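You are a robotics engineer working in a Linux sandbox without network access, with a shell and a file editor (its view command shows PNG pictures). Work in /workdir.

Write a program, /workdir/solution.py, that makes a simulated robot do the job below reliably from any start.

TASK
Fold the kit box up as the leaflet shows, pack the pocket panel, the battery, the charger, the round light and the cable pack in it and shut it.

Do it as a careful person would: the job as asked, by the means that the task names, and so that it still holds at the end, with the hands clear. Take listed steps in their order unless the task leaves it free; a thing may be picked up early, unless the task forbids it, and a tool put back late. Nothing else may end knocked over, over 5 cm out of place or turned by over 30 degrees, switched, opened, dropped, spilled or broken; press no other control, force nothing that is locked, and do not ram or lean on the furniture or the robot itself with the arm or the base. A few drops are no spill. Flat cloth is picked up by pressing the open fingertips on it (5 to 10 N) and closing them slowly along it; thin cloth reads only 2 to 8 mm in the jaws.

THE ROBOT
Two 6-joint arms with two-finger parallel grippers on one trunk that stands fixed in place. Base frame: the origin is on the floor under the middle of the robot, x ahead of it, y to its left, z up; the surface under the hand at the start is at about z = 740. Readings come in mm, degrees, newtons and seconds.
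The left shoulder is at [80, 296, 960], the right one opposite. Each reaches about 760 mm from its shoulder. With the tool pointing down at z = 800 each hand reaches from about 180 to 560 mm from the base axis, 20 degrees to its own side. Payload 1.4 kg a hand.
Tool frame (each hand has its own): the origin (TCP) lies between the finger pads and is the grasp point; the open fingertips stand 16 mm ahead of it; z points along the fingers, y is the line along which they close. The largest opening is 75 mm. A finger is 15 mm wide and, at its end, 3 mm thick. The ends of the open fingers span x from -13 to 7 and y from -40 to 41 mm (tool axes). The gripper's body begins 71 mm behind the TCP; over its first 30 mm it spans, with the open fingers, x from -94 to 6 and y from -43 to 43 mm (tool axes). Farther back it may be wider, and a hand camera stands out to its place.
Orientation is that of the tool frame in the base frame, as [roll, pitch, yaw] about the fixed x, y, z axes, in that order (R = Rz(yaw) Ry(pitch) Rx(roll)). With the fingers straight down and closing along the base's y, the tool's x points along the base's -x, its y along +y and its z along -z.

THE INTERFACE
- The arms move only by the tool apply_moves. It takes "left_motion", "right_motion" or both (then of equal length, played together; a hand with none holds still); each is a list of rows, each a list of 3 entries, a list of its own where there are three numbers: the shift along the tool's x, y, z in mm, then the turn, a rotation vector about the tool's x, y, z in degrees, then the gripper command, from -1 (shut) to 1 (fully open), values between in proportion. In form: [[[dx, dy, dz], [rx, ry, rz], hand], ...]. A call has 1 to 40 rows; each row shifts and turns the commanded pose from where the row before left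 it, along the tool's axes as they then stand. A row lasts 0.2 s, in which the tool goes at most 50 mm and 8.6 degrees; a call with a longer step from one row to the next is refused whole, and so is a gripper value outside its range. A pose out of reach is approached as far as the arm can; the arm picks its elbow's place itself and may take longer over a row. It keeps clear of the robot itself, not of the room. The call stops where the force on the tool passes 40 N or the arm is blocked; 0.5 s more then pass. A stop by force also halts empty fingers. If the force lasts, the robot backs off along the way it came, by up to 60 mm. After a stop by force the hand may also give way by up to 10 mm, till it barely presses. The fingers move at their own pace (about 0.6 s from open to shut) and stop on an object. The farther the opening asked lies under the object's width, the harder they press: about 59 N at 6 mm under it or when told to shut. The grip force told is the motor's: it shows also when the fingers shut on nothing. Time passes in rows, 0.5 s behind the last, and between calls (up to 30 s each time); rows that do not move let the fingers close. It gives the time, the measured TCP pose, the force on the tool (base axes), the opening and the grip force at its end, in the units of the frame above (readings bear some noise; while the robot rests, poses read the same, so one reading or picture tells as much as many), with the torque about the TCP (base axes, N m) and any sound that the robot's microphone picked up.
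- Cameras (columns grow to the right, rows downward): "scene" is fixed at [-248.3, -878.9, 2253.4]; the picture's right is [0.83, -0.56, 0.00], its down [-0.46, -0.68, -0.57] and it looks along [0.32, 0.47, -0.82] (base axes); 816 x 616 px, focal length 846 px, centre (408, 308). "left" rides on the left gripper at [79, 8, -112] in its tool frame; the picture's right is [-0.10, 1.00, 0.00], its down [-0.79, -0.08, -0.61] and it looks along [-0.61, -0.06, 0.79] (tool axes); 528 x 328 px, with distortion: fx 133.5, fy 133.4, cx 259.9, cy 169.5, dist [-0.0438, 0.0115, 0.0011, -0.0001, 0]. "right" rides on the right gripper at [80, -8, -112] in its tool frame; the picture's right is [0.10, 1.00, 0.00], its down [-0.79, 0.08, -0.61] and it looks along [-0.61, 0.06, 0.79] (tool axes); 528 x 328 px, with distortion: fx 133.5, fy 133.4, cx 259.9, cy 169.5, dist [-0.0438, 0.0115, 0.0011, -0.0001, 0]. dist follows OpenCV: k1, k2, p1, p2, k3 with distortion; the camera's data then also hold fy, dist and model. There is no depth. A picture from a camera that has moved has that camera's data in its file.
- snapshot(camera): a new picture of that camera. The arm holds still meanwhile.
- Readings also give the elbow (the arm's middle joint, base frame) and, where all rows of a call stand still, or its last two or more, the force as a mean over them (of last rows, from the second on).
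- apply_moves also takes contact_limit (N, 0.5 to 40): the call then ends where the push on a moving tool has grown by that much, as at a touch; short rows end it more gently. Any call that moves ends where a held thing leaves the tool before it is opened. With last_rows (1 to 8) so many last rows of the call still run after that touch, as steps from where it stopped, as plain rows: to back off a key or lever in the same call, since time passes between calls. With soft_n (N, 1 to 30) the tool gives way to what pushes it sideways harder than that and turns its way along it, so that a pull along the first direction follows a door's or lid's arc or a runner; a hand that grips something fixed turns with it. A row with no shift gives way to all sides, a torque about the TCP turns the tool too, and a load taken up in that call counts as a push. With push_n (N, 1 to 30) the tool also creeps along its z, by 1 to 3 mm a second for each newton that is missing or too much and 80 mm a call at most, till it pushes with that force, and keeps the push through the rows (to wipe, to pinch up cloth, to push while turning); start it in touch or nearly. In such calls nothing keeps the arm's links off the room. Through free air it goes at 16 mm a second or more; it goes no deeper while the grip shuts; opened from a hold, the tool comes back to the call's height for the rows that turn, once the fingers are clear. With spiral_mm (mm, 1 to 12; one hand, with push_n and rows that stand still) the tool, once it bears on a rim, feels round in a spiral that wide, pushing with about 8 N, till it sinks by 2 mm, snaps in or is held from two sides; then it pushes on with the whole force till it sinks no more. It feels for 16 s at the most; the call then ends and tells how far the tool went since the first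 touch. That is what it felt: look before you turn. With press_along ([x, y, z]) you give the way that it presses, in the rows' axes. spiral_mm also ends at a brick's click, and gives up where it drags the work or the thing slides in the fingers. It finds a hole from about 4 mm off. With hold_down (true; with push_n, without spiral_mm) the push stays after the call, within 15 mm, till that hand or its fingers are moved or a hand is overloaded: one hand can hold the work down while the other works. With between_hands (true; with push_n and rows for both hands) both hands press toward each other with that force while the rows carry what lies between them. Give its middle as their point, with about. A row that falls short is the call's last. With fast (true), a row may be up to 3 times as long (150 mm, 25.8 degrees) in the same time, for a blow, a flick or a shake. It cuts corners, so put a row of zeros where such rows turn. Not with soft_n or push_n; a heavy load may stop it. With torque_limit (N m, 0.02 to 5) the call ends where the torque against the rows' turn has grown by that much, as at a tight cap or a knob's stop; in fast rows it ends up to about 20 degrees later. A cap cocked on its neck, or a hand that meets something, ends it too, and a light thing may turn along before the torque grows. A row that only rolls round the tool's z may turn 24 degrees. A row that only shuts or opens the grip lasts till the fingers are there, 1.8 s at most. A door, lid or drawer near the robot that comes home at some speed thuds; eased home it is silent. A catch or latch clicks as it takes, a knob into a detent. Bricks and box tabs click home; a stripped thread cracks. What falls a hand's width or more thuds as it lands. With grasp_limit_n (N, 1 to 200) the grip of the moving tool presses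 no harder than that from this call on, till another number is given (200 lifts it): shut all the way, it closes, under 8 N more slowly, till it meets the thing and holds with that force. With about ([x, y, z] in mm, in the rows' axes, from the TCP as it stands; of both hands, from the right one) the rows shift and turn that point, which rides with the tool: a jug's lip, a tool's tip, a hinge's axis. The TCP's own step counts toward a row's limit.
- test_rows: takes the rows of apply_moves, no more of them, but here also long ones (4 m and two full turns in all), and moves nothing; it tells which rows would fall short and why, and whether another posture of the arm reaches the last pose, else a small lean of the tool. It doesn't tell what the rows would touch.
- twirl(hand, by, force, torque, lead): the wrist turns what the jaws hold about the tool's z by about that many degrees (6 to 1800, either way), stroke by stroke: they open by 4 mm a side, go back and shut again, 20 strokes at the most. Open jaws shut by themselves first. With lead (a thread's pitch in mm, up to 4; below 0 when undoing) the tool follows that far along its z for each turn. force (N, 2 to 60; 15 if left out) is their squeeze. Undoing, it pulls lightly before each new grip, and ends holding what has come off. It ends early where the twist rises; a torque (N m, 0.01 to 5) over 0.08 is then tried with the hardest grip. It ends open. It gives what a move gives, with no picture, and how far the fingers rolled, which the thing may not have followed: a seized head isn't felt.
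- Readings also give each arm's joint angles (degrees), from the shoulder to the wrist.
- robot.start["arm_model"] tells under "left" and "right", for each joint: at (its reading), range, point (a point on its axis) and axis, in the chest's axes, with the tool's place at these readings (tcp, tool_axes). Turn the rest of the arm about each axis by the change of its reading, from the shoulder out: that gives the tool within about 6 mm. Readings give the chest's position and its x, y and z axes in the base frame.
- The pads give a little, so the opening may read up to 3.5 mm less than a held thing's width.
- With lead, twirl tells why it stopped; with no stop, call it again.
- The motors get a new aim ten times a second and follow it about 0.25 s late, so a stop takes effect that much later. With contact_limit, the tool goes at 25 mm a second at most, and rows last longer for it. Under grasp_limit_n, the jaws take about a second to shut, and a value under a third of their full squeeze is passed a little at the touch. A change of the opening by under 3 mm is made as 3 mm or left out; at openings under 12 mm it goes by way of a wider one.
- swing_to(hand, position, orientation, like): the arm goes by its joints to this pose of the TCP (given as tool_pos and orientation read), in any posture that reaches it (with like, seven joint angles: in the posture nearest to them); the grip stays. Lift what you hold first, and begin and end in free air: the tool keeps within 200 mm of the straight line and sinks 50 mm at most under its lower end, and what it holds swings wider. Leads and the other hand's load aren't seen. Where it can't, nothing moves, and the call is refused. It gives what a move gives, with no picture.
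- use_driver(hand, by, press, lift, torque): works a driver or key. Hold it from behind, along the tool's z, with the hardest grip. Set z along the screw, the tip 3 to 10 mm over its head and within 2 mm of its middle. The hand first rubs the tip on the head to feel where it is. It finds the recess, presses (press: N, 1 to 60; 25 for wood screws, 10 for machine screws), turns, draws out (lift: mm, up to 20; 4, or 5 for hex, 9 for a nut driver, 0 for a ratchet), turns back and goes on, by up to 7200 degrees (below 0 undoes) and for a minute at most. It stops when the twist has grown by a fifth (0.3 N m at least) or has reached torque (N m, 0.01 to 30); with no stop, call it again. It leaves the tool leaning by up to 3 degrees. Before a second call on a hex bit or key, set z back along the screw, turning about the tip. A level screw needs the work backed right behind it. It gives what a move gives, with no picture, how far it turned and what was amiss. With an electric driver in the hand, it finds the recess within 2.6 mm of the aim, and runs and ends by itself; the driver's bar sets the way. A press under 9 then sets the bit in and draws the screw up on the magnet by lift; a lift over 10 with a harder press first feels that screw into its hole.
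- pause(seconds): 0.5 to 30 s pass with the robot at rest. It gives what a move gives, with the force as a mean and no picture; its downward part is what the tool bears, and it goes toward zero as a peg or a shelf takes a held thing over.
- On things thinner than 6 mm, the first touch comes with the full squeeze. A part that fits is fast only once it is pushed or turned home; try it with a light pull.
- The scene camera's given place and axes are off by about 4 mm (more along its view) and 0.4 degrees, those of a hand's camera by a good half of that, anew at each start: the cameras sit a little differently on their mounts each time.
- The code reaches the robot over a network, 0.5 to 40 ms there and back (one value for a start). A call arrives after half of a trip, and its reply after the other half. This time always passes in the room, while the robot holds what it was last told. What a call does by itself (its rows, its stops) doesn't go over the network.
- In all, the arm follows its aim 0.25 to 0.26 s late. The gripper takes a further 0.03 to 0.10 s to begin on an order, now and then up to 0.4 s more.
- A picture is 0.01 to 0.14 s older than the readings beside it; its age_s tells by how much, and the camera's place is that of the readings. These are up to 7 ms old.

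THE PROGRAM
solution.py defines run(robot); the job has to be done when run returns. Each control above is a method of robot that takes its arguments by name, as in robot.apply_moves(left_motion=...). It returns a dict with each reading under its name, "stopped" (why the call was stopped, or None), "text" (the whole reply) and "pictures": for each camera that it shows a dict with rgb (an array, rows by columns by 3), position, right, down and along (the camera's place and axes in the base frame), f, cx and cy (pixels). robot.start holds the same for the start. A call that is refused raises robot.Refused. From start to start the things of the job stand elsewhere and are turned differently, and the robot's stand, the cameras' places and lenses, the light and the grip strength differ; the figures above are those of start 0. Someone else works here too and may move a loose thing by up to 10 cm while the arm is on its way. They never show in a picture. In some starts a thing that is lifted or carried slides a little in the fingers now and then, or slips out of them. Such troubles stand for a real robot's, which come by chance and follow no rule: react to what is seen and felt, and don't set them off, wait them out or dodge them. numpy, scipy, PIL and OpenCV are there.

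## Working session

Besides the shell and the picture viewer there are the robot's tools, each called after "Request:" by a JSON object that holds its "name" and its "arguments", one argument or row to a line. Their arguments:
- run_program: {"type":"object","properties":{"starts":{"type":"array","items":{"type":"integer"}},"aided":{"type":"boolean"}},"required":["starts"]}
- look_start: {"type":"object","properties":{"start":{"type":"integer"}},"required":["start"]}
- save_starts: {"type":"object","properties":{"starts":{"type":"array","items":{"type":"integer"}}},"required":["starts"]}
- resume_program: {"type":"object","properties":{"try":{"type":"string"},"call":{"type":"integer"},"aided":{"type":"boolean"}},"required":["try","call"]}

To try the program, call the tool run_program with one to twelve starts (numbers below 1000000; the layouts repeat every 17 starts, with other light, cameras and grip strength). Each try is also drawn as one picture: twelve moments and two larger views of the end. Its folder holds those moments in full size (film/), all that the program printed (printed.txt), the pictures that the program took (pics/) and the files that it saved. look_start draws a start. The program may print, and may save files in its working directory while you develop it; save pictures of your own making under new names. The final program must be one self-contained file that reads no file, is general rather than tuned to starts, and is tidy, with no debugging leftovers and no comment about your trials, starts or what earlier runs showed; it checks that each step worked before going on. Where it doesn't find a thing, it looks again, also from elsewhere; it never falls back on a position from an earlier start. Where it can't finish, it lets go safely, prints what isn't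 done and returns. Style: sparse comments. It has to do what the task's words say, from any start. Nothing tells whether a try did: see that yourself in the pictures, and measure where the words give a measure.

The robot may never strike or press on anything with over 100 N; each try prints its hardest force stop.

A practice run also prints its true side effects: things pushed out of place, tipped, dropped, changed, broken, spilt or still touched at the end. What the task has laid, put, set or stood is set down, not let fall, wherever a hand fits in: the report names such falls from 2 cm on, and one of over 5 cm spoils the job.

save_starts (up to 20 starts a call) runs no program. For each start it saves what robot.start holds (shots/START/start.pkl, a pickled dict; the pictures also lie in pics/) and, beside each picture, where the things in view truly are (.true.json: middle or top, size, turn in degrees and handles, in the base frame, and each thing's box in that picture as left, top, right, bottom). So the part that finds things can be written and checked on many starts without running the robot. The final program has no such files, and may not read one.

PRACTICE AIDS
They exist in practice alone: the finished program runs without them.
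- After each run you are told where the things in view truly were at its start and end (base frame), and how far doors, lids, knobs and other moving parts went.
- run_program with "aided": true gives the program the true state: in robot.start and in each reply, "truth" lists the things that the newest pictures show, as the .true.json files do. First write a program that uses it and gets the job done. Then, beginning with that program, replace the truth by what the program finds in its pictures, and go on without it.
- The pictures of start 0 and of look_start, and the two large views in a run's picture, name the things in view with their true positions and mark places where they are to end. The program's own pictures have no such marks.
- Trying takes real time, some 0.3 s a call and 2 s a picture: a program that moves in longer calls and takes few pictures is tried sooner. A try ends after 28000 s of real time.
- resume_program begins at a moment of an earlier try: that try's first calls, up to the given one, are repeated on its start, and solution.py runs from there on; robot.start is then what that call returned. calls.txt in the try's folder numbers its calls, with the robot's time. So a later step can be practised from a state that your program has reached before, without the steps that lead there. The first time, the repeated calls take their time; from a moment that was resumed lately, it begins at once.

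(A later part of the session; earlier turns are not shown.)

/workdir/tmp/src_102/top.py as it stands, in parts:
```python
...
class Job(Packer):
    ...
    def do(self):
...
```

```bash
cd /workdir && sed -n '/def update/,$p' src/est.py | head -80; grep -A3 -E "REGAIN" runs/102_start225/out.txt | sed -E 's/(front|top|inner|side.|fear.|bear.)=[0-9~-]+ ?//g' | cut -c1-170 | head -8
```

```text
    def update(self, pictures, unsure):
        """Take in pictures, starting from what is known or from a new search, whichever explains more edges."""
        afresh = deepcopy(self)
        counts = list(map(self.absorb, pictures))
        if afresh.regain(pictures, unsure):
            other = list(map(afresh.absorb, pictures))
            if abs(afresh.x - self.x).max() > 6: print('REGAIN' if sum(other) > sum(counts) + 10 else 'regain', counts, other, afresh.x[self.BOX][[0, 1, 5]].round(), [(n, round(afresh.fold(n))) for n in CREASES if abs(afresh.fold(n) - self.fold(n)) > 6])  # DEV
            if sum(other) > sum(counts) + 10:
                self.x, self.P = afresh.x, afresh.P
                counts = other  # DEV
        self.counts = counts  # DEV

    def view(self, pic):
        """The box in the camera's frame, and how that pose and the folds change with the state."""
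        M = inv(self.camera(pic)) @ self.box()
        G = np.zeros((20, 82))
        G[6:, self.FOLDS] = np.eye(14)
        for i in np.r_[self.ARM.get(pic.camera, self.SCENE), self.BOX]:
            x = self.x.copy()
            x[i] += 0.01
            D = inv(M) @ inv(self.camera(pic, x)) @ self.box(x)
            G[:6, i] = np.r_[D[:3, 3], np.degrees([D[2, 1], D[0, 2], D[1, 0]])] / 0.01
        return M, G

    def absorb(self, pic):
        """Fit the box's outline to a picture. Gives the number of edge points that agree."""
        M, G = self.view(pic)
        S = G @ self.P @ G.T + 1e-8 * np.eye(20)
        fit = fit_outline(pic, M, self.x[self.FOLDS], S)
        if fit is None:
            return 0
        pose, folds, information, pull, count = fit
        prior = self.x.copy()
        for _ in range(2):
            D = inv(M) @ pose
            miss = np.r_[D[:3, 3], rotvec(D[:3, :3]), folds - self.x[self.FOLDS]] + G @ (self.x - prior)
            gain = self.P @ G.T @ np.linalg.inv(np.eye(20) + information @ G @ self.P @ G.T)
            self.x = prior + gain @ (information @ miss + pull)
            P = self.P - gain @ information @ G @ self.P
            M, G = self.view(pic)
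        self.P = (P + P.T) / 2
        if pic.camera in HANDS:
            self.forget_play(pic.camera)
        return count


def coverage(pic, M, folds):
    """How many more pixels of card than of background lie within the box's silhouette."""
    mask = np.zeros(pic.rgb.shape[:2], 'u1')
    for name, T in panel_poses(folds).items():
        X = apply(M @ T, RIMS[name])
        if (X[:, 2] > 5).any():
            cv2.fillPoly(mask, [pic.project(X[X[:, 2] > 5]).round().astype('i4')], 1)
    return pic.cardness[mask > 0].sum()


def visible_edges(pic, M, folds):
    """Outline points that the camera sees: pixels, outward normals, what lies behind, and their derivatives."""
    local = panel_poses(folds)
    poses = np.array([M @ local[name] for name in NAMES])
    R, t = poses[EDGE_OWNER, :3, :3], poses[EDGE_OWNER, :3, 3]
    X = np.einsum('nij,nj->ni', R, EDGE_POINTS) + t
    out, up = np.einsum('nij,nj->ni', R, EDGE_NORMALS), R[:, :, 2]
    from_above, rim_seen = ((X + up * CARD / 2) * up).sum(1) < 0, (X * out).sum(1) < 0
    X = X + up * np.where(rim_seen, np.where(from_above, 1, CARD - 1), np.where(from_above, CARD, 0))[:, None]
    u = pic.project(X)
    keep = (X[:, 2] > 15) & pic.shows(u)
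    X, u, out, up, from_above, owner = (a[keep] for a in (X, u, out, up, from_above, EDGE_OWNER))
    along = pic.project(X + 0.3 * np.cross(up, out)) - u
    n = along[:, ::-1] * (-1, 1) * np.where(from_above, 1, -1)[:, None]
    n /= np.linalg.norm(n, axis=1, keepdims=True) + 1e-12
    behind, far = cast(poses, pic.rays(np.vstack([u + 1.5 * n, u + 3.5 * n, u - 0.5 * n])))
    behind, far = behind.reshape(3, -1), far.reshape(3, -1)
    seen = far.min(0) > np.linalg.norm(X, axis=1) - 6
    slope = np.stack([((pic.project(X + 0.1 * e) - u) * n).sum(1) * 10 for e in np.eye(3)], 1)
    J = np.zeros((len(X), 20))
    J[:, :3] = slope @ M[:3, :3]
    J[:, 3:6] = np.radians(np.cross(X - M[:3, 3], slope)) @ M[:3, :3]
    for k, name in enumerate(NAMES):
        own = owner == k
REGAIN [156, 177] [149, 217] [443.  90. -32.] [('back', 49), ('lid', -11)]
600s look [149, 217] #228 b441,92,-32 BW=37 llw=93 l=6 lf=-2 | est [443.2  89.9 -31.9] back=49~2 lid=-11~3 flap=14~1 wing+=94~1 
MARK wing+ 228
Trying again, as the hands find no room.
```

```bash
cd /workdir && ls && wc -l src/* && cat tmp/e9.py && cat sum.sh sl.sh && cat mk.py build.py
```

```text
build.py
dry.sh
exp
mk.py
mont.py
pics
runs
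sh2.sh
sh3.sh
shots
show.sh
sl.sh
solution.py
src
start0
sum.sh
tmp
    30 src/base0.py
    96 src/box.py
   167 src/ctl.py
    54 src/dev.py
   284 src/est.py
   196 src/fold.py
     6 src/head.txt
   202 src/job.py
   142 src/kin.py
    34 src/logr.py
   137 src/move.py
   169 src/pack.py
   183 src/plan.py
   183 src/see.py
   115 src/top.py
   335 src/ways.py
  2333 total
exec(open('tmp/ed.py').read())
sub('ways', "'side': (148, 9)", "'side': (151, 9)")
sub('ways', "EAR_SPLAY = -12", "EAR_SPLAY = -16")
sub('fold', "self.world.expect(ear, EAR_SPLAY, 3)", "self.world.expect(ear, EAR_SPLAY, 5)")
sub('fold', '''        """Raise a side, and bend it so far over that it springs back to upright."""
        most, seconds = OVERFOLD[way.name[:4]]
''', '''        """Raise a side, and bend it so far over that it springs back to upright; farther if it fell short before."""
        most, seconds = OVERFOLD[way.name[:4]]
        most += 3 * (way.now > 70)
''')
sub('fold', "self.world.expect(way.name, rest + 2, 6)", "self.world.expect(way.name, rest, 6)")
sub('top', "'side': (80, 'front')", "'side': (84, 'front')")
for d in runs/$1*; do echo "== ${d#runs/}"; grep -E "MARK|Trying|FAILED|PLACE|real|Error|REGAIN|route|!!|DRAG|Not done" $d/out.txt | sed -E 's/.*MARK //; s/stopped in row [0-9]+ //; s/; the commanded pose.*//; s/the held thing left the tool/LOST/; s/Trying again, as/TRY/; s/ +/ /g; s/ -?0\.( -?0\.)+//; s/\.([] ])/\1/g' | tr '\n' ';' | cut -c1-${2:-900}; echo; done
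sed -n '/PLAN lid/,$p' $(ls -d runs/$1*)/out.txt | sed -E 's/(front|top|inner|side.|fear.|bear.|wing.)=[0-9~-]+ ?//g' | cut -c1-190 | tail -n +${2:-5}
import sys,pickle,glob,os
# mk.py exp.py [run mark]
st=None
if len(sys.argv)>2:
    f=glob.glob(f'runs/{sys.argv[2]}*/marks.pkl')[0]
    n,st=pickle.load(open(f,'rb'))[sys.argv[3]];print('resume',os.path.dirname(f),'at call',n)
parts=[f for f in ['kin','box','est','see','ctl','plan','ways','job','move','fold','pack','top','logr','dev'] if os.path.exists(f'src/{f}.py')]
s=''.join(open(f'src/{f}.py').read() for f in parts)+f'\nSTATE={st!r}\n'+open(sys.argv[1]).read()
compile(s,'solution.py','exec');open('solution.py','w').write(s)
import re,ast,sys
parts=['kin','box','est','see','ctl','plan','ways','job','move','fold','pack','top']
s=open('src/head.txt').read()+''.join(open(f'src/{f}.py').read() for f in parts)
s=''.join(l for l in s.splitlines(True) if not l.rstrip().endswith('# DEV'))
tree=ast.parse(s);open('solution.py','w').write(s)
for f in ast.walk(tree):
    if isinstance(f,ast.FunctionDef):
        names=[n for n in ast.walk(f) if isinstance(n,ast.Name)]
        st={n.id for n in names if isinstance(n.ctx,ast.Store)}|{a.arg for a in f.args.args};ld={n.id for n in names if isinstance(n.ctx,ast.Load)}
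        if st-ld-{'_','self'}: print('unused in',f.name,st-ld-{'_','self'})
words=re.findall(r'\w+',s)
for n in ast.walk(tree):
    if isinstance(n,(ast.FunctionDef,ast.ClassDef)) and words.count(n.name)<2 and n.name not in('run','__init__'): print('unused def',n.name)
for w in set(words):
    if w.isupper() and len(w)>2 and words.count(w)<2: print('unused const',w)
L=s.splitlines();print(len(L),'lines; over 120:',sum(len(l)>120 for l in L),'max',max(map(len,L)),'| prints',s.count('print('))
```

```bash
cd /workdir && cat src/fold.py 2>/dev/null || ls src
```

```text
class Folder(Mover):
    def push_edge(self, way, *stations, step=8.0):
        miss = self.work(*stations, step=step)
        self.note('edge', miss)  # DEV
        if miss @ way.out < -12:
            raise Failed('the finger slipped over the edge')

    def feel_table(self, way):
        stations = list(map(way.above, (12, 4, 0)))
        for _ in range(3):
            height = self.work(*stations, way.finger(0, 3, 0, -7, 2.5), step=14)[2] - 2.5
            self.note('down', round(way.floor + height, 1))  # DEV
            if self.arms.force(self.hand)[2] > 6:
                way.floor += height
                return
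            way.floor, stations = way.floor + min(height, -1), []

    def pry(self, way):
        """Lift a flat panel's edge by friction; it stays higher after each stroke, till a finger fits under it."""
        self.feel_table(way)
        finger = way.finger
        biting = [finger(0, 3, 0, -8, 1.2)] * 2 + [finger(0, 0, 9.5, -down) for down in (9, 6, 3, 1)]
        for most, bite, rest in ((8, 9, 2), (16, way.BITE, 1.8 + way.SEAT / 10), (29, way.BITE, way.SEAT)):
            stroke = [way.pry(angle, bite) for angle in (2, 5, 8, 12, 16, 22, 29) if angle <= most]
            self.push_edge(way, *biting, *stroke)
            self.work(way.pry(0.7 * most, 8), finger(rest + 2, 0, 6), finger(rest, 0, 1), *[finger(rest, 5)] * 2)
            self.note('seat', self.lm)  # DEV
        self.work(finger(way.SEAT, 4, overlap=way.OVERLAP))

    def lift_edge(self, way):
        """Get the outer finger under a panel's edge and raise it half-way."""
        for crease, angle in way.bent.items():
            self.world.expect(crease, angle, 10)
        if way.now:
            self.work(way.above(10), way.finger(0.75 * way.now, 6), way.finger(0.9 * way.now, 6, overlap=way.OVERLAP))
        else:
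            self.pry(way)
        first = way.now or way.SEAT
        angles = [first, first] + [angle for angle in (15, 22, 30, 45) if angle > first]
        self.push_edge(way, *map(way.bend, angles), step=6)

    def fold_side(self, way):
        """Raise a side, and bend it so far over that it springs back to upright; farther if it fell short before."""
        most, seconds = OVERFOLD[way.name[:4]]
        most += 3 * (way.now > 70)
        self.lift_edge(way)
        miss = self.work(*map(way.bend, (*np.linspace(max(55, way.now + 10), most - 12, 8), most)), step=10)
        self.note('over', miss)  # DEV
        station = way.bend(most)
        for _ in range(round(seconds / 1.5)):
            ahead = miss @ unit(station.force)
            push = np.clip(0.88 * np.linalg.norm(station.force) - 0.7 * ahead, 3, 14)
            station = station.but(force=unit(station.force) * push)
            miss = self.work(*[station] * 5)
            self.note('held', round(ahead, 1), station.force)  # DEV
        back, rest = [way.bend(most - by) for by in (6, 14, 24, 38)], set_after(most)
        self.work(*[s.but(force=s.force * share) for s, share in zip(back, (0.4, 0.2, 0, 0))],
                  way.finger(rest, -8, opening=55), way.finger(rest - 25, -2, opening=60), step=10)
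        self.world.expect(way.name, rest, 6)
        for ear in way.moving[1:]:
            self.world.expect(ear, EAR_SPLAY, 5)

    def turn_in(self, way):
        rest = set_after(way.last)
        miss = self.work(way.astride(20), way.astride(0), step=12, hold_force=12)
        self.note('astride', miss)  # DEV
        if miss @ unit(way.up(way.now)) > 7:
            raise Failed('a finger came down on the card')
        self.work(*[way.grip(way.first, 0)] * 3, *[way.grip(a, 0) for a in np.linspace(way.first, way.last, 8)],
                  step=20, hold_force=14)
        self.note('turned', self.lm, self.arms.width(self.hand))  # DEV
        if self.arms.width(self.hand) < 0.8:
            raise Failed('the card is not between the fingers')
        self.arms.wait(OVERFOLD[way.name[:4]][1])
        self.work(*[way.grip(a, 0) for a in np.linspace(way.last, rest, 4)[1:]], *map(way.released, (0, 0, 0, 30)),
                  step=20, hold_force=12)
        self.world.expect(way.name, rest, 5)

    def fold_front(self, way):
        """Raise the front wall, roll the inner wall over the ears, and press its tabs into their slots."""
        front, bent = way.bent['front'], way.bent['top'] + way.bent['inner']
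        if front < 25:
            self.lift_edge(way)
            self.work(*[way.bend(angle) for angle in (55, 65, 75, 85, 95, 105)], step=12)
            self.note('up', self.lm)  # DEV
            self.work(way.finger(90, -10, 0, 1.5, 0, 40), way.finger(70, -6, opening=60), way.finger(45, 0, opening=60),
                      way.finger(45, 0, opening=60).raised(35), step=15)
            front, bent = 43, 12
        self.work(*way.behind(front, bent), step=15)
        self.note('behind')  # DEV
        for crease, angle in zip(way.CHAIN, (49, 48, 15)):
            self.world.expect(crease, angle, 15)
        self.work(*[way.roll(bent, 3.3, angle) for angle in np.linspace(front + 12, 90, 4)],
                  *map(way.roll, np.linspace(bent + 25, max(90, bent + 25), 4)), step=12)
        self.note('roll90', self.lm)  # DEV
        down = [way.roll(angle) for angle in (105, 120, 135, 148)]
        self.work(*[s.but(force=s.force * (1, 0, 1) - pull * EY) for s, pull in zip(down, (1, 2, 3, 3))], step=6)
        self.note('roll148', self.lm)  # DEV
        self.work(way.clasp(8, 28, -10), *[way.pinch(8)] * 6, step=4)
        self.note('squeezed')  # DEV
        self.seat_tabs(way)
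        self.finished.add('front')
        for name in ('front', 'top', 'inner', 'side+', 'side-', 'fear+', 'fear-'):
            self.world.expect(name, 89.5, 0)

    def seat_tabs(self, way):
        """Stroke the inner wall down in a light grip, then press on its top, till the tabs have clicked."""
        self.arms.heard, top = '', Station((way.hinge[0], 85, 57 + way.floor), way.R, 0)
        for _ in range(3):
            self.work(way.astride(15), *[way.astride(15)] * 2, step=15)
            self.work(*[way.pinch(15)] * 8, *[way.pinch(13, 24)] * 3, grasp_limit_n=8)
            self.note('stroked')  # DEV
            self.work(*[way.astride(10)] * 3, way.astride(72), *[top.raised(15)] * 2, top.raised(3), top,
                      *[top.but(force=-22 * EZ)] * 3, top, top.raised(15), step=15, hold_force=20, grasp_limit_n=200)
            self.note('pressed')  # DEV
            if 'click' in self.arms.heard:
                return
            self.work(*[way.astride(72)] * 3)
        raise Failed('the tabs did not click into their slots')

    def lift_lip(self, way):
        self.world.expect(way.name, 12, 6)
        self.pry(way)

    def fold_back(self, way):
        """Bring the back wall upright; left alone, it sinks back half-way with the lid."""
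        self.lift_edge(way)
        self.work(*map(way.bend, np.linspace(max(60, way.now + 10), 104, 4)), step=15)
        self.note('100', self.lm)  # DEV
        self.arms.wait(8)
        self.work(*[way.bend(angle).but(force=0 * EZ) for angle in (85, 70, 55)], way.leave(50, 10), way.leave(45, 20),
                  step=15)
        self.world.expect('back', 40, 5)
        self.world.expect('lid', 5, 5)

    def fold_lid(self, way):
        """Push the lid over till its wings are between the walls, tuck its flap in and press it level."""
        pusher, tucker, box = self.hand, OTHER[self.hand], self.world.box()
        tucks = [Tuck(*tuck) for tuck in product((-30, 0, 30), (-1, 1), (0, -15, 15, -30, 30))]
        stations = stack([stack(tuck.sketch()) for tuck in tucks]).within(box)
        costs = hardship(self.world, tucker, stations, self.leaflet)[0]
        tuck = tucks[np.argmin(costs.max(1) + [tuck.cost for tuck in tucks])]
        self.lower_lid(way)
        if not any(self.tuck_flap(way, tuck) for _ in range(4)):
            raise Failed("the lid's flap does not go behind the front wall")
        box = self.world.box()
        self.move({tucker: [s.within(box) for s in (tuck.press(45), tuck.press(25, 1), tuck.press(0, 2))]}, 8)
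        self.note('pressed', self.arms.miss(tucker))  # DEV
        if self.arms.miss(tucker)[2] > 5:
            raise Failed('the lid does not go down')
        self.move({tucker: [tuck.press(45).within(box)], pusher: [way.push(89, 82, gap=30).within(box)]})
        for name, angle, spread in (('back', 88, 2), ('lid', 92, 4), ('flap', 88, 3)):
            self.world.expect(name, angle, spread)

    def lower_lid(self, way):
        tucker, box = OTHER[self.hand], self.world.box()
        rising = [way.push(way.back + t * (90 - way.back), way.lid + t * 5, t * 4.5) for t in np.linspace(0, 1, 5)]
        miss = self.work(*rising, way.push(90, max(30, way.lid), 4.5), way.push(90, 50, 4),
                         way.push(90, 50, 4, drag=-2), hold_force=18)
        self.note('50', miss)  # DEV
        if miss[2] > 4.5:
            for wing in ('wing+', 'wing-'):
                self.world.expect(wing, 84, 6)
                self.finished.discard(wing)
            raise Failed('a wing of the lid is caught on a wall')
        up, self.hold = self.hold.raised(8), None
        self.move({tucker: [up.raised(-8), up, up.but(place=up.place + 50 * box[:3, 1])]})

    def look_at_lid(self, angles, spreads, unsure, cameras):
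        for name, angle, spread in zip(Rear.CHAIN, angles, spreads):
            self.world.expect(name, angle, spread)
        self.world.loosen(2.5, 0.6)
        self.look([[unsure]], cameras)
        return list(map(self.world.fold, Rear.CHAIN))

    def tuck_flap(self, way, tuck):
        """Bend the flap under the lid, lower both and let the flap spring out. True if it is then behind the wall."""
        pusher, tucker = self.hand, OTHER[self.hand]
        self.move({tucker: [tuck.push(90, 66, 60, gap=45).within(self.world.box())]}, 25)
        self.work(way.push(90, 60, 3.5, drag=1), way.push(90, 66, 3.5))
        seen = self.look_at_lid((90.5, 64, way.flap), (0.5, 3, 4), 'lid', (pusher, tucker))
        box, lag = self.world.box(), np.clip(66 - seen[1], -2, 6)
        self.move({tucker: [s.within(box) for s in (tuck.push(*seen, gap=12), tuck.push(*seen, 0.5))]}, 8)
        bending = [tuck.push(*step) for step in tuck.STEPS] + [tuck.push(87, 82, 98).raised(6)]
        lowering = [way.push(90, back + lid + lag - 89, 4, drag=force / 2.5) for back, lid, _, force in tuck.STEPS]
        lowering.append(way.push(90, 80 + lag, 4.5))
        self.move({tucker: [s.within(box) for s in bending], pusher: [s.within(box) for s in lowering]}, 4)
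        self.note('tucked', self.arms.miss(tucker), self.arms.miss(pusher))  # DEV
        if self.arms.miss(pusher)[2] > 3.5:
            return False
        free = tuck.push(88, 78, 90, gap=14)
        self.move({tucker: [s.within(box) for s in (free, free.raised(35), tuck.above())],
                   pusher: [way.push(89, 81 + lag, 5.5).within(box)] * 3})
        return self.look_at_lid((88, 83, 92), (1.5, 2.5, 3), 'flap', (pusher, tucker))[2] > 80
```

```bash
cd /workdir && cat src/top.py && cat exp/all.py exp/front.py && cat tmp/sd.py tmp/fr.py && python3 mk.py exp/front.py
```

```text
STAGES = (('side+', 'side-'), ('fear+', 'fear-', 'bear+', 'bear-'), ('front',), ('lip',), ('back',),
          ('wing+', 'wing-'), ('flap',), tuple(ITEMS), ('lid',))
# The least angle at which a fold that is let go counts as made, and the step after which it cannot be mended.
ENOUGH = {'side': (84, 'front'), 'fear': (72, 'front'), 'bear': (80, 'back'), 'lip': (10.5, 'back'),
          'back': (22, 'lid'), 'wing': (87, 'cable pack'), 'flap': (54, 'cable pack'), 'lid': (84, None)}
STEP_NAMES = {'side': 'raising the sides', 'fear': 'turning the front ears in', 'bear': 'turning the back ears in',
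              'fron': 'locking the front wall', 'wing': "folding the lid's wings", 'flap': "folding the lid's flap",
              'lip': 'raising the back wall', 'back': 'raising the back wall', 'lid': 'shutting the lid'}


def disturbed_by(name):
    """The groups of folds that a step may leave at any angle."""
    if 'ear' in name:
        return [[name], [PANELS[name][0]]]
    if name in ('wing+', 'wing-', 'flap'):
        return [LID_CREASES, [name]]
    if name in (*LID_CREASES, *ITEMS):
        return [LID_CREASES]
    return [{'front': Roll.CHAIN, 'lip': ['flap']}.get(name, [name])]


class Job(Packer):
    def left_to_do(self):
        """The steps still open, stage by stage."""
        angles = {name: self.world.fold(name) for name in CREASES if name[:4] in ENOUGH}
        angles['lip'] = sum(angles[name] for name in Rear.CHAIN)
        for name, angle in angles.items():
            least, lock = ENOUGH[name[:4]]
            if angle >= least:
                self.finished.add(name)
            elif angle < least - 4 and lock not in self.finished:
                self.finished.discard(name)
        return [names for stage in STAGES if (names := [name for name in stage if name not in self.finished])]

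    def plan(self, names):
        plans = []
        for name in names:
            plans.append(self.choose(name))
            if plans[-1][0] < AWKWARD:
                break
        return min(plans, key=lambda plan: plan[0])

    def fold_next(self, names, later):
        plan = self.plan(names)
        for _ in range(3):
            if plan[0] < AWKWARD or not self.relocate([names, *later], lambda trial: trial.plan(names)[0], plan[0]):
                break
            plan = self.plan(names)
        if plan[0] > 45:
            raise Failed('the hands find no room')
        way = self.prepare(plan)
        skills = {Lift: self.fold_side, Twist: self.turn_in, Roll: self.fold_front, Lip: self.lift_lip,
                  Rear: self.fold_back, Turn: self.turn_in, Shut: self.fold_lid}
        skills[type(way)](way)
        self.withdraw()
        self.look(disturbed_by(way.name))
        if not later:
            self.travel(REST)
            self.world.loosen(2, 1, 3)
            self.look(disturbed_by(way.name), CAMERAS)
        self.mark(way.name)  # DEV

    def pack_next(self, names, later):
        name = names[0]
        if name not in self.items:
            self.seek(name)
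        else:
            pose = self.items[name]
            cost, self.hand, taking, leaving, cramped = self.choose_grip(name, pose)
            print('GRIP', name, self.hand, round(cost, 1), taking.width, taking.lean)  # DEV
            if cost < 25:
                self.pack(name, taking.station, leaving.station)
            elif cramped < 20 or not self.relocate(
                    [names, *later], lambda trial: trial.choose_grip(name, pose)[-1], cramped):
                self.draw_nearer(name)
        if name in self.items and name in self.laid:
            self.check_packed(name)
        self.mark(name)  # DEV

    def recover(self, names):
        for _ in range(3):
            self.let_go()
            with suppress(Failed):
                self.take_view(VIEWS[0])
                break
        self.world.loosen(8, 2, 4)
        self.look(2 * [group for name in names for group in disturbed_by(name)], CAMERAS)

    def do(self):
        self.survey()
        self.mark('cal')  # DEV
        tries = Counter()
        while stages := self.left_to_do():
            names, packing = stages[0], stages[0][0] in ITEMS
            tries[tuple(names)] += 1
            if tries[tuple(names)] > (14 if packing else 8):
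                raise Failed('a step keeps failing')
            try:
                (self.pack_next if packing else self.fold_next)(names, stages[1:])
            except Failed as trouble:
                print(f'Trying again, as {trouble}.')
                self.recover(names)


def run(robot):
    job = Job(robot)
    try:
        job.do()
        print('The box is folded, packed and shut.')
    except Failed as trouble:
        job.let_go()
        steps = [STEP_NAMES.get(name[:4], f'packing the {name}') for names in job.left_to_do() for name in names]
        print(f'Stopped, as {trouble}. Not done: {", ".join(dict.fromkeys(steps))}.')
def main(d):
    d.do()
def main(d):
    d.fold_next(['front'], [['lip']])
import re,glob,sys,pickle
rows=[]
for f in sorted(sum([glob.glob(f'runs/{r}*/out.txt') for r in sys.argv[1:]],[])):
    log=pickle.load(open(f.replace('out.txt','log.pkl'),'rb'));L=open(f).read().splitlines()
    off=max(int(x) for x in re.findall(r' #(\d+) ',' '.join(L)))-len(log)+1
    def true(n,name):
        for l in log[n-off::-1]:
            for t in l[2].get('truth',[]):
                if t['name']==name: return t['now']
    side=None
    for l in L:
        if l.startswith('PLAN'): side=l.split()[1] if 'side' in l else None;held=[]
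        if not side: continue
        name='kit box '+('left' if '+' in side else 'right')+' side'
        if m:=re.search(r'held (\S+) \[([^\]]*)\] #(\d+).*F \[([^\]]*)',l):
            nrm=lambda s:sum(float(v)**2 for v in s.split())**.5
            held.append((float(m[1]),nrm(m[2]),true(int(m[3]),name),nrm(m[4])))
        if held and (m:=re.search(r'look.*#(\d+).*'+re.escape(side)+r'=(\S+)',l)):
            rows.append((true(int(m[1]),name),m[2],'a%.0f p%.0f F%.0f %.0f'%(held[-1][0],held[-1][1],held[-1][3],held[-1][2])));held=[]
for i,r in enumerate(sorted(rows)): print(*r,end='\n' if i%4==3 else ' | ')
import re,glob,sys
for f in sorted(sum([glob.glob(f'runs/{r}*/out.txt') for r in sys.argv[1:]],[])):
    st={};out=[]
    for l in open(f):
        st.update(re.findall(r'\b(iw|wt|FW)=(-?\d+)',l.split('|')[0]))
        if l.startswith('PLAN front'): out.append(re.sub(r'\s+',' ',l[11:].split('lean')[0]).replace('91.5','').replace('flip ',''))
        m=re.match(r'\d+s (up|behind|roll90|roll148|squeezed|stroked|pressed)( \[[^\]]*\])?',l)
        if m:
            F=re.search(r'F \[([^\]]*)',l)[1].split()
            miss=' m%.0f,%.0f'%tuple(map(float,m[2].strip(' []').split()[1:])) if m[2] and m[1]!='up' else ''
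            out.append(f"{m[1][:2]} {st.get('wt')}/{st.get('iw')}{miss}"+(f" F{float(F[2]):.0f}" if m[1] in('squeezed','stroked') else '')+('*' if 'click' in l else ''))
    if out: print(f[5:-8].replace('start',''),' | '.join(out[:8]))
```

```bash
cd /workdir && cat > exp/upto.py <<'E'
def main(d):
    real = d.left_to_do
    def few():
        s = real()
        return [] if 'front' in d.finished else s
    d.left_to_do = few
    d.do()
E
python3 mk.py exp/upto.py; cat src/dev.py
```

```text
import base64, zlib, traceback
def _note(j, tag, *more, est=False):
    r = j.arms.robot; a = j.arms; w = j.world; extra = ''
    if est:
        extra = f"| est {w.x[World.BOX][[0, 1, 5]]} " + ' '.join(f"{n}={w.fold(n):.0f}~{np.sqrt(w.P[68 + i, 68 + i]):.0f}" for i, n in enumerate(CREASES) if abs(w.fold(n)) > 1.5)
    elif j.hand: extra = f"F {a.force(j.hand) @ w.box()[:3, :3]} w{a.width(j.hand):.0f}"
    print(f"{a.reply['clock']:.0f}s", tag, *more, r.state(), extra, *[f'[{k}]' for k in ('click', 'thud', 'crack') if k in a.reply['text']])
Worker.note = _note
Top = globals().get('Job', globals().get('Packer', Folder))
class Dev(Top):
    def __init__(s, robot):
        super().__init__(robot); s.r = robot; s.marks = {}
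        if STATE:
            d = pickle.loads(zlib.decompress(base64.b64decode(STATE)))
            un = lambda v: Station(**v['ST']) if isinstance(v, dict) and 'ST' in v else v
            s.world.x, s.world.P, s.arms.command, s.arms.opening, s.arms.settled, robot.n = d[:6]
            if len(s.world.x) == 83: s.world.x = np.delete(s.world.x, 68); s.world.P = np.delete(np.delete(s.world.P, 68, 0), 68, 1)
            s.arms.station = {h: un(v) for h, v in d[6].items()}; s.world.table_edge = MAP[d[7]['table_top']][:, 0].min()
            vars(s).update({k: un(v) for k, v in d[7].items()})
    def mark(s, name):
        en = lambda v: {'ST': vars(v)} if isinstance(v, Station) else v
        d = (s.world.x, s.world.P, s.arms.command, s.arms.opening, s.arms.settled, s.r.n, {h: en(v) for h, v in s.arms.station.items()},
             {k: en(v) for k, v in vars(s).items() if k not in ('world', 'arms', 'r', 'marks')})
        s.marks[name] = (s.r.n, base64.b64encode(zlib.compress(pickle.dumps(d))).decode())
        print('MARK', name, s.r.n)
    def survey(s):
        if s.table_top is None: super().survey()
    def truebox(s):
        b = s.r.truth['kit box']; return np.array([*b['centre'][:2], 0, 0, 0, wrap(b['yaw'] + 180)])
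    def truecal(s):
        w = s.world
        s.travel(REST)
        w.reset(World.BOX, s.truebox(), [.3, .3, 0, 0, 0, .3])
        s.look('scene')
        c = apply(w.box(), (0, -75, 0))
        for side, pitch, roll, z in [(0, 0, 0, 130), (25, -20, 80, 90), (0, -30, -80, 90), (30, 10, -60, 60), (-15, 0, 70, 60), (0, -35, 0, 60)]:
            goals = {}
            for h in HANDS:
                k = SIDE[h]; p = c + w.box()[:3, 1] * np.sign(w.box()[1, 1]) * k * 170 + (0, 0, z)
                q = ik(h, frame(rz(atan2d(p[1] - 300 * k, p[0] - 60)) @ ry(pitch) @ rx(-k * side) @ rz(-k * roll) @ DOWN, p))
                if slack(q) > 5: goals[h] = q
            if goals: s.travel(goals); print([w.absorb(s.arms.picture(h)) for h in goals], end=' ')
        s.mark('cal')
    def snap(s, *cams):
        for c in cams or ('scene', 'left', 'right'): s.arms.picture(c)
def run(robot):
    import sys; keep = sys.stdout; sys.stdout = open('out.txt', 'w')
    robot = Logged(robot); d = Dev(robot)
    try: main(d)
    except Failed as e: print('FAILED', e, [f.name for f in traceback.extract_tb(e.__traceback__)][2:])
    except Exception: print(traceback.format_exc()[-700:])
    finally: robot.save(); pickle.dump(d.marks, open('marks.pkl', 'wb')); sys.stdout.close(); sys.stdout = keep
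```

Request:
{"name": "run_program", "arguments": {
  "starts": [226,225,220,228,229,230],
  "aided": true
}}

```text
start 226: the program ran to its end; ended at 18 s after 20 calls; force stops 0; side effects: none; picture: runs/105_start226/film.png
truly, at the start (base frame, mm): kit box middle [312.0, -6.0, 741.0], turned -177.0 degrees; pocket panel middle [521.0, -407.0, 748.0], turned -94.0 degrees; kit box inside top [312.0, -8.0, 743.0], turned -177.0 degrees; battery middle [523.0, -518.0, 749.0], turned -165.0 degrees; charger middle [212.0, 313.0, 749.0], turned -4.0 degrees; round light middle [395.0, 323.0, 749.0], turned -27.0 degrees; cable pack middle [289.0, 366.0, 749.0], turned -3.0 degrees; kit box wall top middle [305.0, 142.0, 741.0], turned to -0.0 degrees (shut 90.0, open 0.0); kit box inner wall middle [303.0, 171.0, 741.0], turned to -0.0 degrees (shut 90.0, open 0.0); kit box front wall middle [306.0, 112.0, 741.0], turned to -0.0 degrees (shut 90.0, open 0.0); kit box back wall middle [318.0, -124.0, 741.0], turned to -0.0 degrees (shut 90.0, open 0.0); kit box right front ear middle [178.0, 105.0, 741.0], turned to -0.0 degrees (shut 90.0, open 0.0); kit box left front ear middle [434.0, 117.0, 741.0], turned to -0.0 degrees (shut 90.0, open 0.0); kit box lid middle [323.0, -237.0, 741.0], turned to 0.0 degrees (shut 90.0, open 0.0); kit box right back ear middle [190.0, -130.0, 741.0], turned to 0.0 degrees (shut 90.0, open 0.0); kit box right lid wing middle [206.0, -246.0, 741.0], turned to 0.0 degrees (shut 90.0, open 0.0)
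truly, at the end (base frame, mm): kit box middle [312.0, -6.0, 741.0], turned -177.0 degrees; pocket panel middle [521.0, -407.0, 748.0], turned -94.0 degrees; kit box inside top [312.0, -8.0, 743.0], turned -177.0 degrees; battery middle [523.0, -518.0, 749.0], turned -165.0 degrees; charger middle [212.0, 313.0, 749.0], turned -4.0 degrees; round light middle [395.0, 323.0, 749.0], turned -27.0 degrees; cable pack middle [289.0, 366.0, 749.0], turned -3.0 degrees; kit box lid flap middle [328.0, -346.0, 741.0], turned to 0.0 degrees (shut 90.0, open 0.0)
truly, parts that move: kit box wall top turns from 90 (shut) to 0 (open) degrees: -0 at the start, -0 to -0 on the way, -0 at the end; kit box inner wall turns from 90 (shut) to 0 (open) degrees: -0 at the start, -0 to -0 on the way, -0 at the end; kit box front wall turns from 90 (shut) to 0 (open) degrees: -0 at the start, -0 to -0 on the way, -0 at the end; kit box back wall turns from 90 (shut) to 0 (open) degrees: -0 at the start, -0 to -0 on the way, -0 at the end; kit box right front ear turns from 90 (shut) to 0 (open) degrees: -0 at the start, -0 to -0 on the way, -0 at the end; kit box left front ear turns from 90 (shut) to 0 (open) degrees: -0 at the start, -0 to -0 on the way, -0 at the end; kit box lid turns from 90 (shut) to 0 (open) degrees: 0 at the start, 0 to 0 on the way, 0 at the end; kit box right back ear turns from 90 (shut) to 0 (open) degrees: 0 at the start, 0 to 0 on the way, 0 at the end

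start 225: the program ran to its end; ended at 20 s after 20 calls; force stops 0; side effects: none; picture: runs/105_start225/film.png
truly, at the start (base frame, mm): kit box middle [428.0, -20.0, 741.0], turned -172.0 degrees; pocket panel middle [430.0, -478.0, 748.0], turned -140.0 degrees; kit box inside top [428.0, -22.0, 743.0], turned -172.0 degrees; battery middle [280.0, -438.0, 749.0], turned -90.0 degrees; charger middle [295.0, 359.0, 749.0], turned -55.0 degrees; round light middle [485.0, 368.0, 749.0], turned 6.0 degrees; cable pack middle [512.0, 265.0, 749.0], turned 176.0 degrees; kit box right front ear middle [284.0, 77.0, 741.0], turned to -0.0 degrees (shut 90.0, open 0.0); kit box front wall middle [410.0, 97.0, 741.0], turned to -0.0 degrees (shut 90.0, open 0.0); kit box wall top middle [406.0, 127.0, 741.0], turned to -0.0 degrees (shut 90.0, open 0.0); kit box inner wall middle [402.0, 156.0, 741.0], turned to -0.0 degrees (shut 90.0, open 0.0); kit box right side middle [301.0, -39.0, 741.0], turned to 0.0 degrees (shut 90.0, open 0.0); kit box lid flap middle [478.0, -356.0, 741.0], turned to 0.0 degrees (shut 90.0, open 0.0); kit box left front ear middle [537.0, 115.0, 741.0], turned to -0.0 degrees (shut 90.0, open 0.0); kit box right lid wing middle [346.0, -269.0, 741.0], turned to 0.0 degrees (shut 90.0, open 0.0); kit box right back ear middle [318.0, -155.0, 741.0], turned to 0.0 degrees (shut 90.0, open 0.0)
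truly, at the end (base frame, mm): kit box middle [428.0, -20.0, 741.0], turned -172.0 degrees; pocket panel middle [430.0, -478.0, 748.0], turned -140.0 degrees; kit box inside top [428.0, -22.0, 743.0], turned -172.0 degrees; battery middle [280.0, -438.0, 749.0], turned -90.0 degrees; charger middle [295.0, 359.0, 749.0], turned -55.0 degrees; round light middle [485.0, 368.0, 749.0], turned 6.0 degrees; cable pack middle [512.0, 265.0, 749.0], turned 176.0 degrees
truly, parts that move: kit box right front ear turns from 90 (shut) to 0 (open) degrees: -0 at the start, -0 to -0 on the way, -0 at the end; kit box front wall turns from 90 (shut) to 0 (open) degrees: -0 at the start, -0 to -0 on the way, -0 at the end; kit box wall top turns from 90 (shut) to 0 (open) degrees: -0 at the start, -0 to -0 on the way, -0 at the end; kit box inner wall turns from 90 (shut) to 0 (open) degrees: -0 at the start, -0 to -0 on the way, -0 at the end; kit box right side turns from 90 (shut) to 0 (open) degrees: 0 at the start, 0 to 0 on the way, 0 at the end; kit box lid flap turns from 90 (shut) to 0 (open) degrees: 0 at the start, 0 to 0 on the way, 0 at the end; kit box left front ear turns from 90 (shut) to 0 (open) degrees: -0 at the start, -0 to -0 on the way, -0 at the end; kit box right lid wing turns from 90 (shut) to 0 (open) degrees: 0 at the start, 0 to 0 on the way, 0 at the end

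start 220: the program ran to its end; ended at 20 s after 20 calls; force stops 0; side effects: none; picture: runs/105_start220/film.png
truly, at the start (base frame, mm): kit box middle [407.0, -53.0, 741.0], turned -178.0 degrees; pocket panel middle [635.0, -478.0, 748.0], turned 166.0 degrees; kit box inside top [407.0, -55.0, 743.0], turned -178.0 degrees; battery middle [439.0, -460.0, 749.0], turned 153.0 degrees; charger middle [588.0, 388.0, 749.0], turned 43.0 degrees; round light middle [572.0, 290.0, 749.0], turned -117.0 degrees; cable pack middle [468.0, 235.0, 749.0], turned 63.0 degrees; kit box lid flap middle [417.0, -393.0, 741.0], turned to 0.0 degrees (shut 90.0, open 0.0); kit box right lid wing middle [297.0, -292.0, 741.0], turned to 0.0 degrees (shut 90.0, open 0.0); kit box lid middle [414.0, -285.0, 741.0], turned to 0.0 degrees (shut 90.0, open 0.0); kit box left lid wing middle [532.0, -284.0, 741.0], turned to 0.0 degrees (shut 90.0, open 0.0); kit box right back ear middle [283.0, -175.0, 741.0], turned to 0.0 degrees (shut 90.0, open 0.0); kit box back wall middle [411.0, -172.0, 741.0], turned to -0.0 degrees (shut 90.0, open 0.0); kit box inner wall middle [402.0, 124.0, 741.0], turned to -0.0 degrees (shut 90.0, open 0.0)
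truly, at the end (base frame, mm): kit box middle [407.0, -53.0, 741.0], turned -178.0 degrees; pocket panel middle [635.0, -478.0, 748.0], turned 166.0 degrees; kit box inside top [407.0, -55.0, 743.0], turned -178.0 degrees; battery middle [439.0, -460.0, 749.0], turned 153.0 degrees; charger middle [588.0, 388.0, 749.0], turned 43.0 degrees; round light middle [572.0, 290.0, 749.0], turned -117.0 degrees; cable pack middle [468.0, 235.0, 749.0], turned 63.0 degrees; kit box right lid wing middle [297.0, -292.0, 741.0], turned to 0.0 degrees (shut 90.0, open 0.0); kit box lid flap middle [417.0, -393.0, 741.0], turned to 0.0 degrees (shut 90.0, open 0.0)
truly, parts that move: kit box lid flap turns from 90 (shut) to 0 (open) degrees: 0 at the start, 0 to 0 on the way, 0 at the end; kit box right lid wing turns from 90 (shut) to 0 (open) degrees: 0 at the start, 0 to 0 on the way, 0 at the end; kit box lid turns from 90 (shut) to 0 (open) degrees: 0 at the start, 0 to 0 on the way, 0 at the end; kit box left lid wing turns from 90 (shut) to 0 (open) degrees: 0 at the start, 0 to 0 on the way, 0 at the end; kit box right back ear turns from 90 (shut) to 0 (open) degrees: 0 at the start, 0 to 0 on the way, 0 at the end; kit box back wall turns from 90 (shut) to 0 (open) degrees: -0 at the start, -0 to -0 on the way, -0 at the end; kit box inner wall turns from 90 (shut) to 0 (open) degrees: -0 at the start, -0 to -0 on the way, -0 at the end; kit box right front ear turns from 90 (shut) to 0 (open) degrees: -0 at the start, -0 to -0 on the way, -0 at the end

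start 228: the program ran to its end; ended at 17 s after 20 calls; force stops 0; side effects: none; picture: runs/105_start228/film.png
truly, at the start (base frame, mm): kit box middle [473.0, 50.0, 741.0], turned 179.0 degrees; pocket panel middle [641.0, -399.0, 748.0], turned 122.0 degrees; kit box inside top [473.0, 48.0, 743.0], turned 179.0 degrees; battery middle [412.0, -360.0, 749.0], turned -60.0 degrees; charger middle [467.0, 505.0, 749.0], turned 126.0 degrees; round light middle [622.0, 303.0, 749.0], turned -10.0 degrees; cable pack middle [352.0, 330.0, 749.0], turned -107.0 degrees; kit box right front ear middle [348.0, 170.0, 741.0], turned to -0.0 degrees (shut 90.0, open 0.0); kit box right back ear middle [343.0, -65.0, 741.0], turned to 0.0 degrees (shut 90.0, open 0.0); kit box right lid wing middle [350.0, -182.0, 741.0], turned to 0.0 degrees (shut 90.0, open 0.0); kit box wall top middle [477.0, 198.0, 741.0], turned to -0.0 degrees (shut 90.0, open 0.0); kit box front wall middle [476.0, 168.0, 741.0], turned to -0.0 degrees (shut 90.0, open 0.0); kit box inner wall middle [477.0, 227.0, 741.0], turned to -0.0 degrees (shut 90.0, open 0.0); kit box right side middle [345.0, 53.0, 741.0], turned to 0.0 degrees (shut 90.0, open 0.0); kit box back wall middle [471.0, -68.0, 741.0], turned to -0.0 degrees (shut 90.0, open 0.0); kit box lid middle [468.0, -181.0, 741.0], turned to 0.0 degrees (shut 90.0, open 0.0)
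truly, at the end (base frame, mm): kit box middle [473.0, 50.0, 741.0], turned 179.0 degrees; pocket panel middle [641.0, -399.0, 748.0], turned 122.0 degrees; kit box inside top [473.0, 48.0, 743.0], turned 179.0 degrees; battery middle [412.0, -360.0, 749.0], turned -60.0 degrees; charger middle [467.0, 505.0, 749.0], turned 126.0 degrees; round light middle [622.0, 303.0, 749.0], turned -10.0 degrees; cable pack middle [352.0, 330.0, 749.0], turned -107.0 degrees
truly, parts that move: kit box right front ear turns from 90 (shut) to 0 (open) degrees: -0 at the start, -0 to -0 on the way, -0 at the end; kit box right back ear turns from 90 (shut) to 0 (open) degrees: 0 at the start, 0 to 0 on the way, 0 at the end; kit box right lid wing turns from 90 (shut) to 0 (open) degrees: 0 at the start, 0 to 0 on the way, 0 at the end; kit box wall top turns from 90 (shut) to 0 (open) degrees: -0 at the start, -0 to -0 on the way, -0 at the end; kit box front wall turns from 90 (shut) to 0 (open) degrees: -0 at the start, -0 to -0 on the way, -0 at the end; kit box inner wall turns from 90 (shut) to 0 (open) degrees: -0 at the start, -0 to -0 on the way, -0 at the end; kit box right side turns from 90 (shut) to 0 (open) degrees: 0 at the start, 0 to 0 on the way, 0 at the end; kit box back wall turns from 90 (shut) to 0 (open) degrees: -0 at the start, -0 to -0 on the way, -0 at the end

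start 229: the program ran to its end; ended at 19 s after 20 calls; force stops 0; side effects: none; picture: runs/105_start229/film.png
truly, at the start (base frame, mm): kit box middle [371.0, 74.0, 741.0], turned 168.0 degrees; pocket panel middle [553.0, -254.0, 748.0], turned 26.0 degrees; kit box inside top [371.0, 72.0, 743.0], turned 168.0 degrees; battery middle [244.0, -333.0, 749.0], turned -162.0 degrees; charger middle [391.0, 332.0, 749.0], turned 163.0 degrees; round light middle [312.0, 352.0, 749.0], turned 153.0 degrees; cable pack middle [539.0, 414.0, 749.0], turned 32.0 degrees; kit box right front ear middle [271.0, 216.0, 741.0], turned to -0.0 degrees (shut 90.0, open 0.0); kit box front wall middle [396.0, 189.0, 741.0], turned to -0.0 degrees (shut 90.0, open 0.0); kit box wall top middle [403.0, 218.0, 741.0], turned to -0.0 degrees (shut 90.0, open 0.0); kit box inner wall middle [409.0, 247.0, 741.0], turned to -0.0 degrees (shut 90.0, open 0.0); kit box right back ear middle [221.0, -14.0, 741.0], turned to 0.0 degrees (shut 90.0, open 0.0); kit box back wall middle [346.0, -42.0, 741.0], turned to -0.0 degrees (shut 90.0, open 0.0); kit box right lid wing middle [207.0, -131.0, 741.0], turned to 0.0 degrees (shut 90.0, open 0.0); kit box lid middle [322.0, -152.0, 741.0], turned to 0.0 degrees (shut 90.0, open 0.0); kit box right side middle [246.0, 101.0, 741.0], turned to 0.0 degrees (shut 90.0, open 0.0)
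truly, at the end (base frame, mm): kit box middle [371.0, 74.0, 741.0], turned 168.0 degrees; pocket panel middle [553.0, -254.0, 748.0], turned 26.0 degrees; kit box inside top [371.0, 72.0, 743.0], turned 168.0 degrees; battery middle [244.0, -333.0, 749.0], turned -162.0 degrees; charger middle [391.0, 332.0, 749.0], turned 163.0 degrees; round light middle [312.0, 352.0, 749.0], turned 153.0 degrees; cable pack middle [539.0, 414.0, 749.0], turned 32.0 degrees
truly, parts that move: kit box right front ear turns from 90 (shut) to 0 (open) degrees: -0 at the start, -0 to -0 on the way, -0 at the end; kit box front wall turns from 90 (shut) to 0 (open) degrees: -0 at the start, -0 to -0 on the way, -0 at the end; kit box wall top turns from 90 (shut) to 0 (open) degrees: -0 at the start, -0 to -0 on the way, -0 at the end; kit box inner wall turns from 90 (shut) to 0 (open) degrees: -0 at the start, -0 to -0 on the way, -0 at the end; kit box right back ear turns from 90 (shut) to 0 (open) degrees: 0 at the start, 0 to 0 on the way, 0 at the end; kit box back wall turns from 90 (shut) to 0 (open) degrees: -0 at the start, -0 to -0 on the way, -0 at the end; kit box right lid wing turns from 90 (shut) to 0 (open) degrees: 0 at the start, 0 to 0 on the way, 0 at the end; kit box lid turns from 90 (shut) to 0 (open) degrees: 0 at the start, 0 to 0 on the way, 0 at the end

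start 230: the program ran to its end; ended at 19 s after 20 calls; force stops 0; side effects: none; picture: runs/105_start230/film.png
truly, at the start (base frame, mm): kit box middle [510.0, 133.0, 741.0], turned -176.0 degrees; pocket panel middle [695.0, -396.0, 748.0], turned -93.0 degrees; kit box inside top [510.0, 131.0, 743.0], turned -176.0 degrees; battery middle [415.0, -338.0, 749.0], turned 56.0 degrees; charger middle [569.0, 448.0, 749.0], turned -167.0 degrees; round light middle [387.0, 381.0, 749.0], turned 154.0 degrees; cable pack middle [665.0, 337.0, 749.0], turned -94.0 degrees; kit box right back ear middle [391.0, 6.0, 741.0], turned to 0.0 degrees (shut 90.0, open 0.0); kit box right lid wing middle [410.0, -110.0, 741.0], turned to 0.0 degrees (shut 90.0, open 0.0); kit box right side middle [382.0, 123.0, 741.0], turned to 0.0 degrees (shut 90.0, open 0.0); kit box right front ear middle [373.0, 240.0, 741.0], turned to -0.0 degrees (shut 90.0, open 0.0); kit box back wall middle [518.0, 15.0, 741.0], turned to -0.0 degrees (shut 90.0, open 0.0); kit box lid middle [527.0, -98.0, 741.0], turned to 0.0 degrees (shut 90.0, open 0.0); kit box front wall middle [501.0, 251.0, 741.0], turned to -0.0 degrees (shut 90.0, open 0.0); kit box wall top middle [499.0, 280.0, 741.0], turned to -0.0 degrees (shut 90.0, open 0.0); kit box lid flap middle [535.0, -206.0, 741.0], turned to 0.0 degrees (shut 90.0, open 0.0)
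truly, at the end (base frame, mm): kit box middle [510.0, 133.0, 741.0], turned -176.0 degrees; pocket panel middle [695.0, -396.0, 748.0], turned -93.0 degrees; kit box inside top [510.0, 131.0, 743.0], turned -176.0 degrees; battery middle [415.0, -338.0, 749.0], turned 56.0 degrees; charger middle [569.0, 448.0, 749.0], turned -167.0 degrees; round light middle [387.0, 381.0, 749.0], turned 154.0 degrees; cable pack middle [665.0, 337.0, 749.0], turned -94.0 degrees
truly, parts that move: kit box right back ear turns from 90 (shut) to 0 (open) degrees: 0 at the start, 0 to 0 on the way, 0 at the end; kit box right lid wing turns from 90 (shut) to 0 (open) degrees: 0 at the start, 0 to 0 on the way, 0 at the end; kit box right side turns from 90 (shut) to 0 (open) degrees: 0 at the start, 0 to 0 on the way, 0 at the end; kit box right front ear turns from 90 (shut) to 0 (open) degrees: -0 at the start, -0 to -0 on the way, -0 at the end; kit box back wall turns from 90 (shut) to 0 (open) degrees: -0 at the start, -0 to -0 on the way, -0 at the end; kit box lid turns from 90 (shut) to 0 (open) degrees: 0 at the start, 0 to 0 on the way, 0 at the end; kit box front wall turns from 90 (shut) to 0 (open) degrees: -0 at the start, -0 to -0 on the way, -0 at the end; kit box wall top turns from 90 (shut) to 0 (open) degrees: -0 at the start, -0 to -0 on the way, -0 at the end
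```

```bash
cd /workdir && cat runs/105_start226/out.txt | tail -20; cat runs/105_start226/printed.txt | tail
```

```text
blank 0.74 308.0 -12.0 4 0 13 leaflet 0.74 492.0 -84.0 -1 pocke 1.05 batte 0.77 charg 0.81 round 0.6 cable 0.92 Traceback (most recent call last):
  File "solution.py", line 2294, in run
    try: main(d)
         ~~~~^^^
  File "solution.py", line 2306, in main
    d.do()
    ~~~~^^
  File "solution.py", line 2187, in do
    self.mark('cal')  # DEV
    ~~~~~~~~~^^^^^^^
  File "solution.py", line 2269, in mark
    s.marks[name] = (s.r.n, base64.b64encode(zlib.compress(pickle.dumps(d))).decode())
                                                           ~~~~~~~~~~~~^^^
AttributeError: Can't get local object 'main.<locals>.few'

real 126 cpu 43 MB 192
```

```bash
cd /workdir && cat > exp/upto.py <<'E'
def main(d):
    real = Job.left_to_do
    Job.left_to_do = lambda s: [] if 'front' in s.finished else real(s)
    d.do()
E
python3 mk.py exp/upto.py
```

```text
(no output)
```

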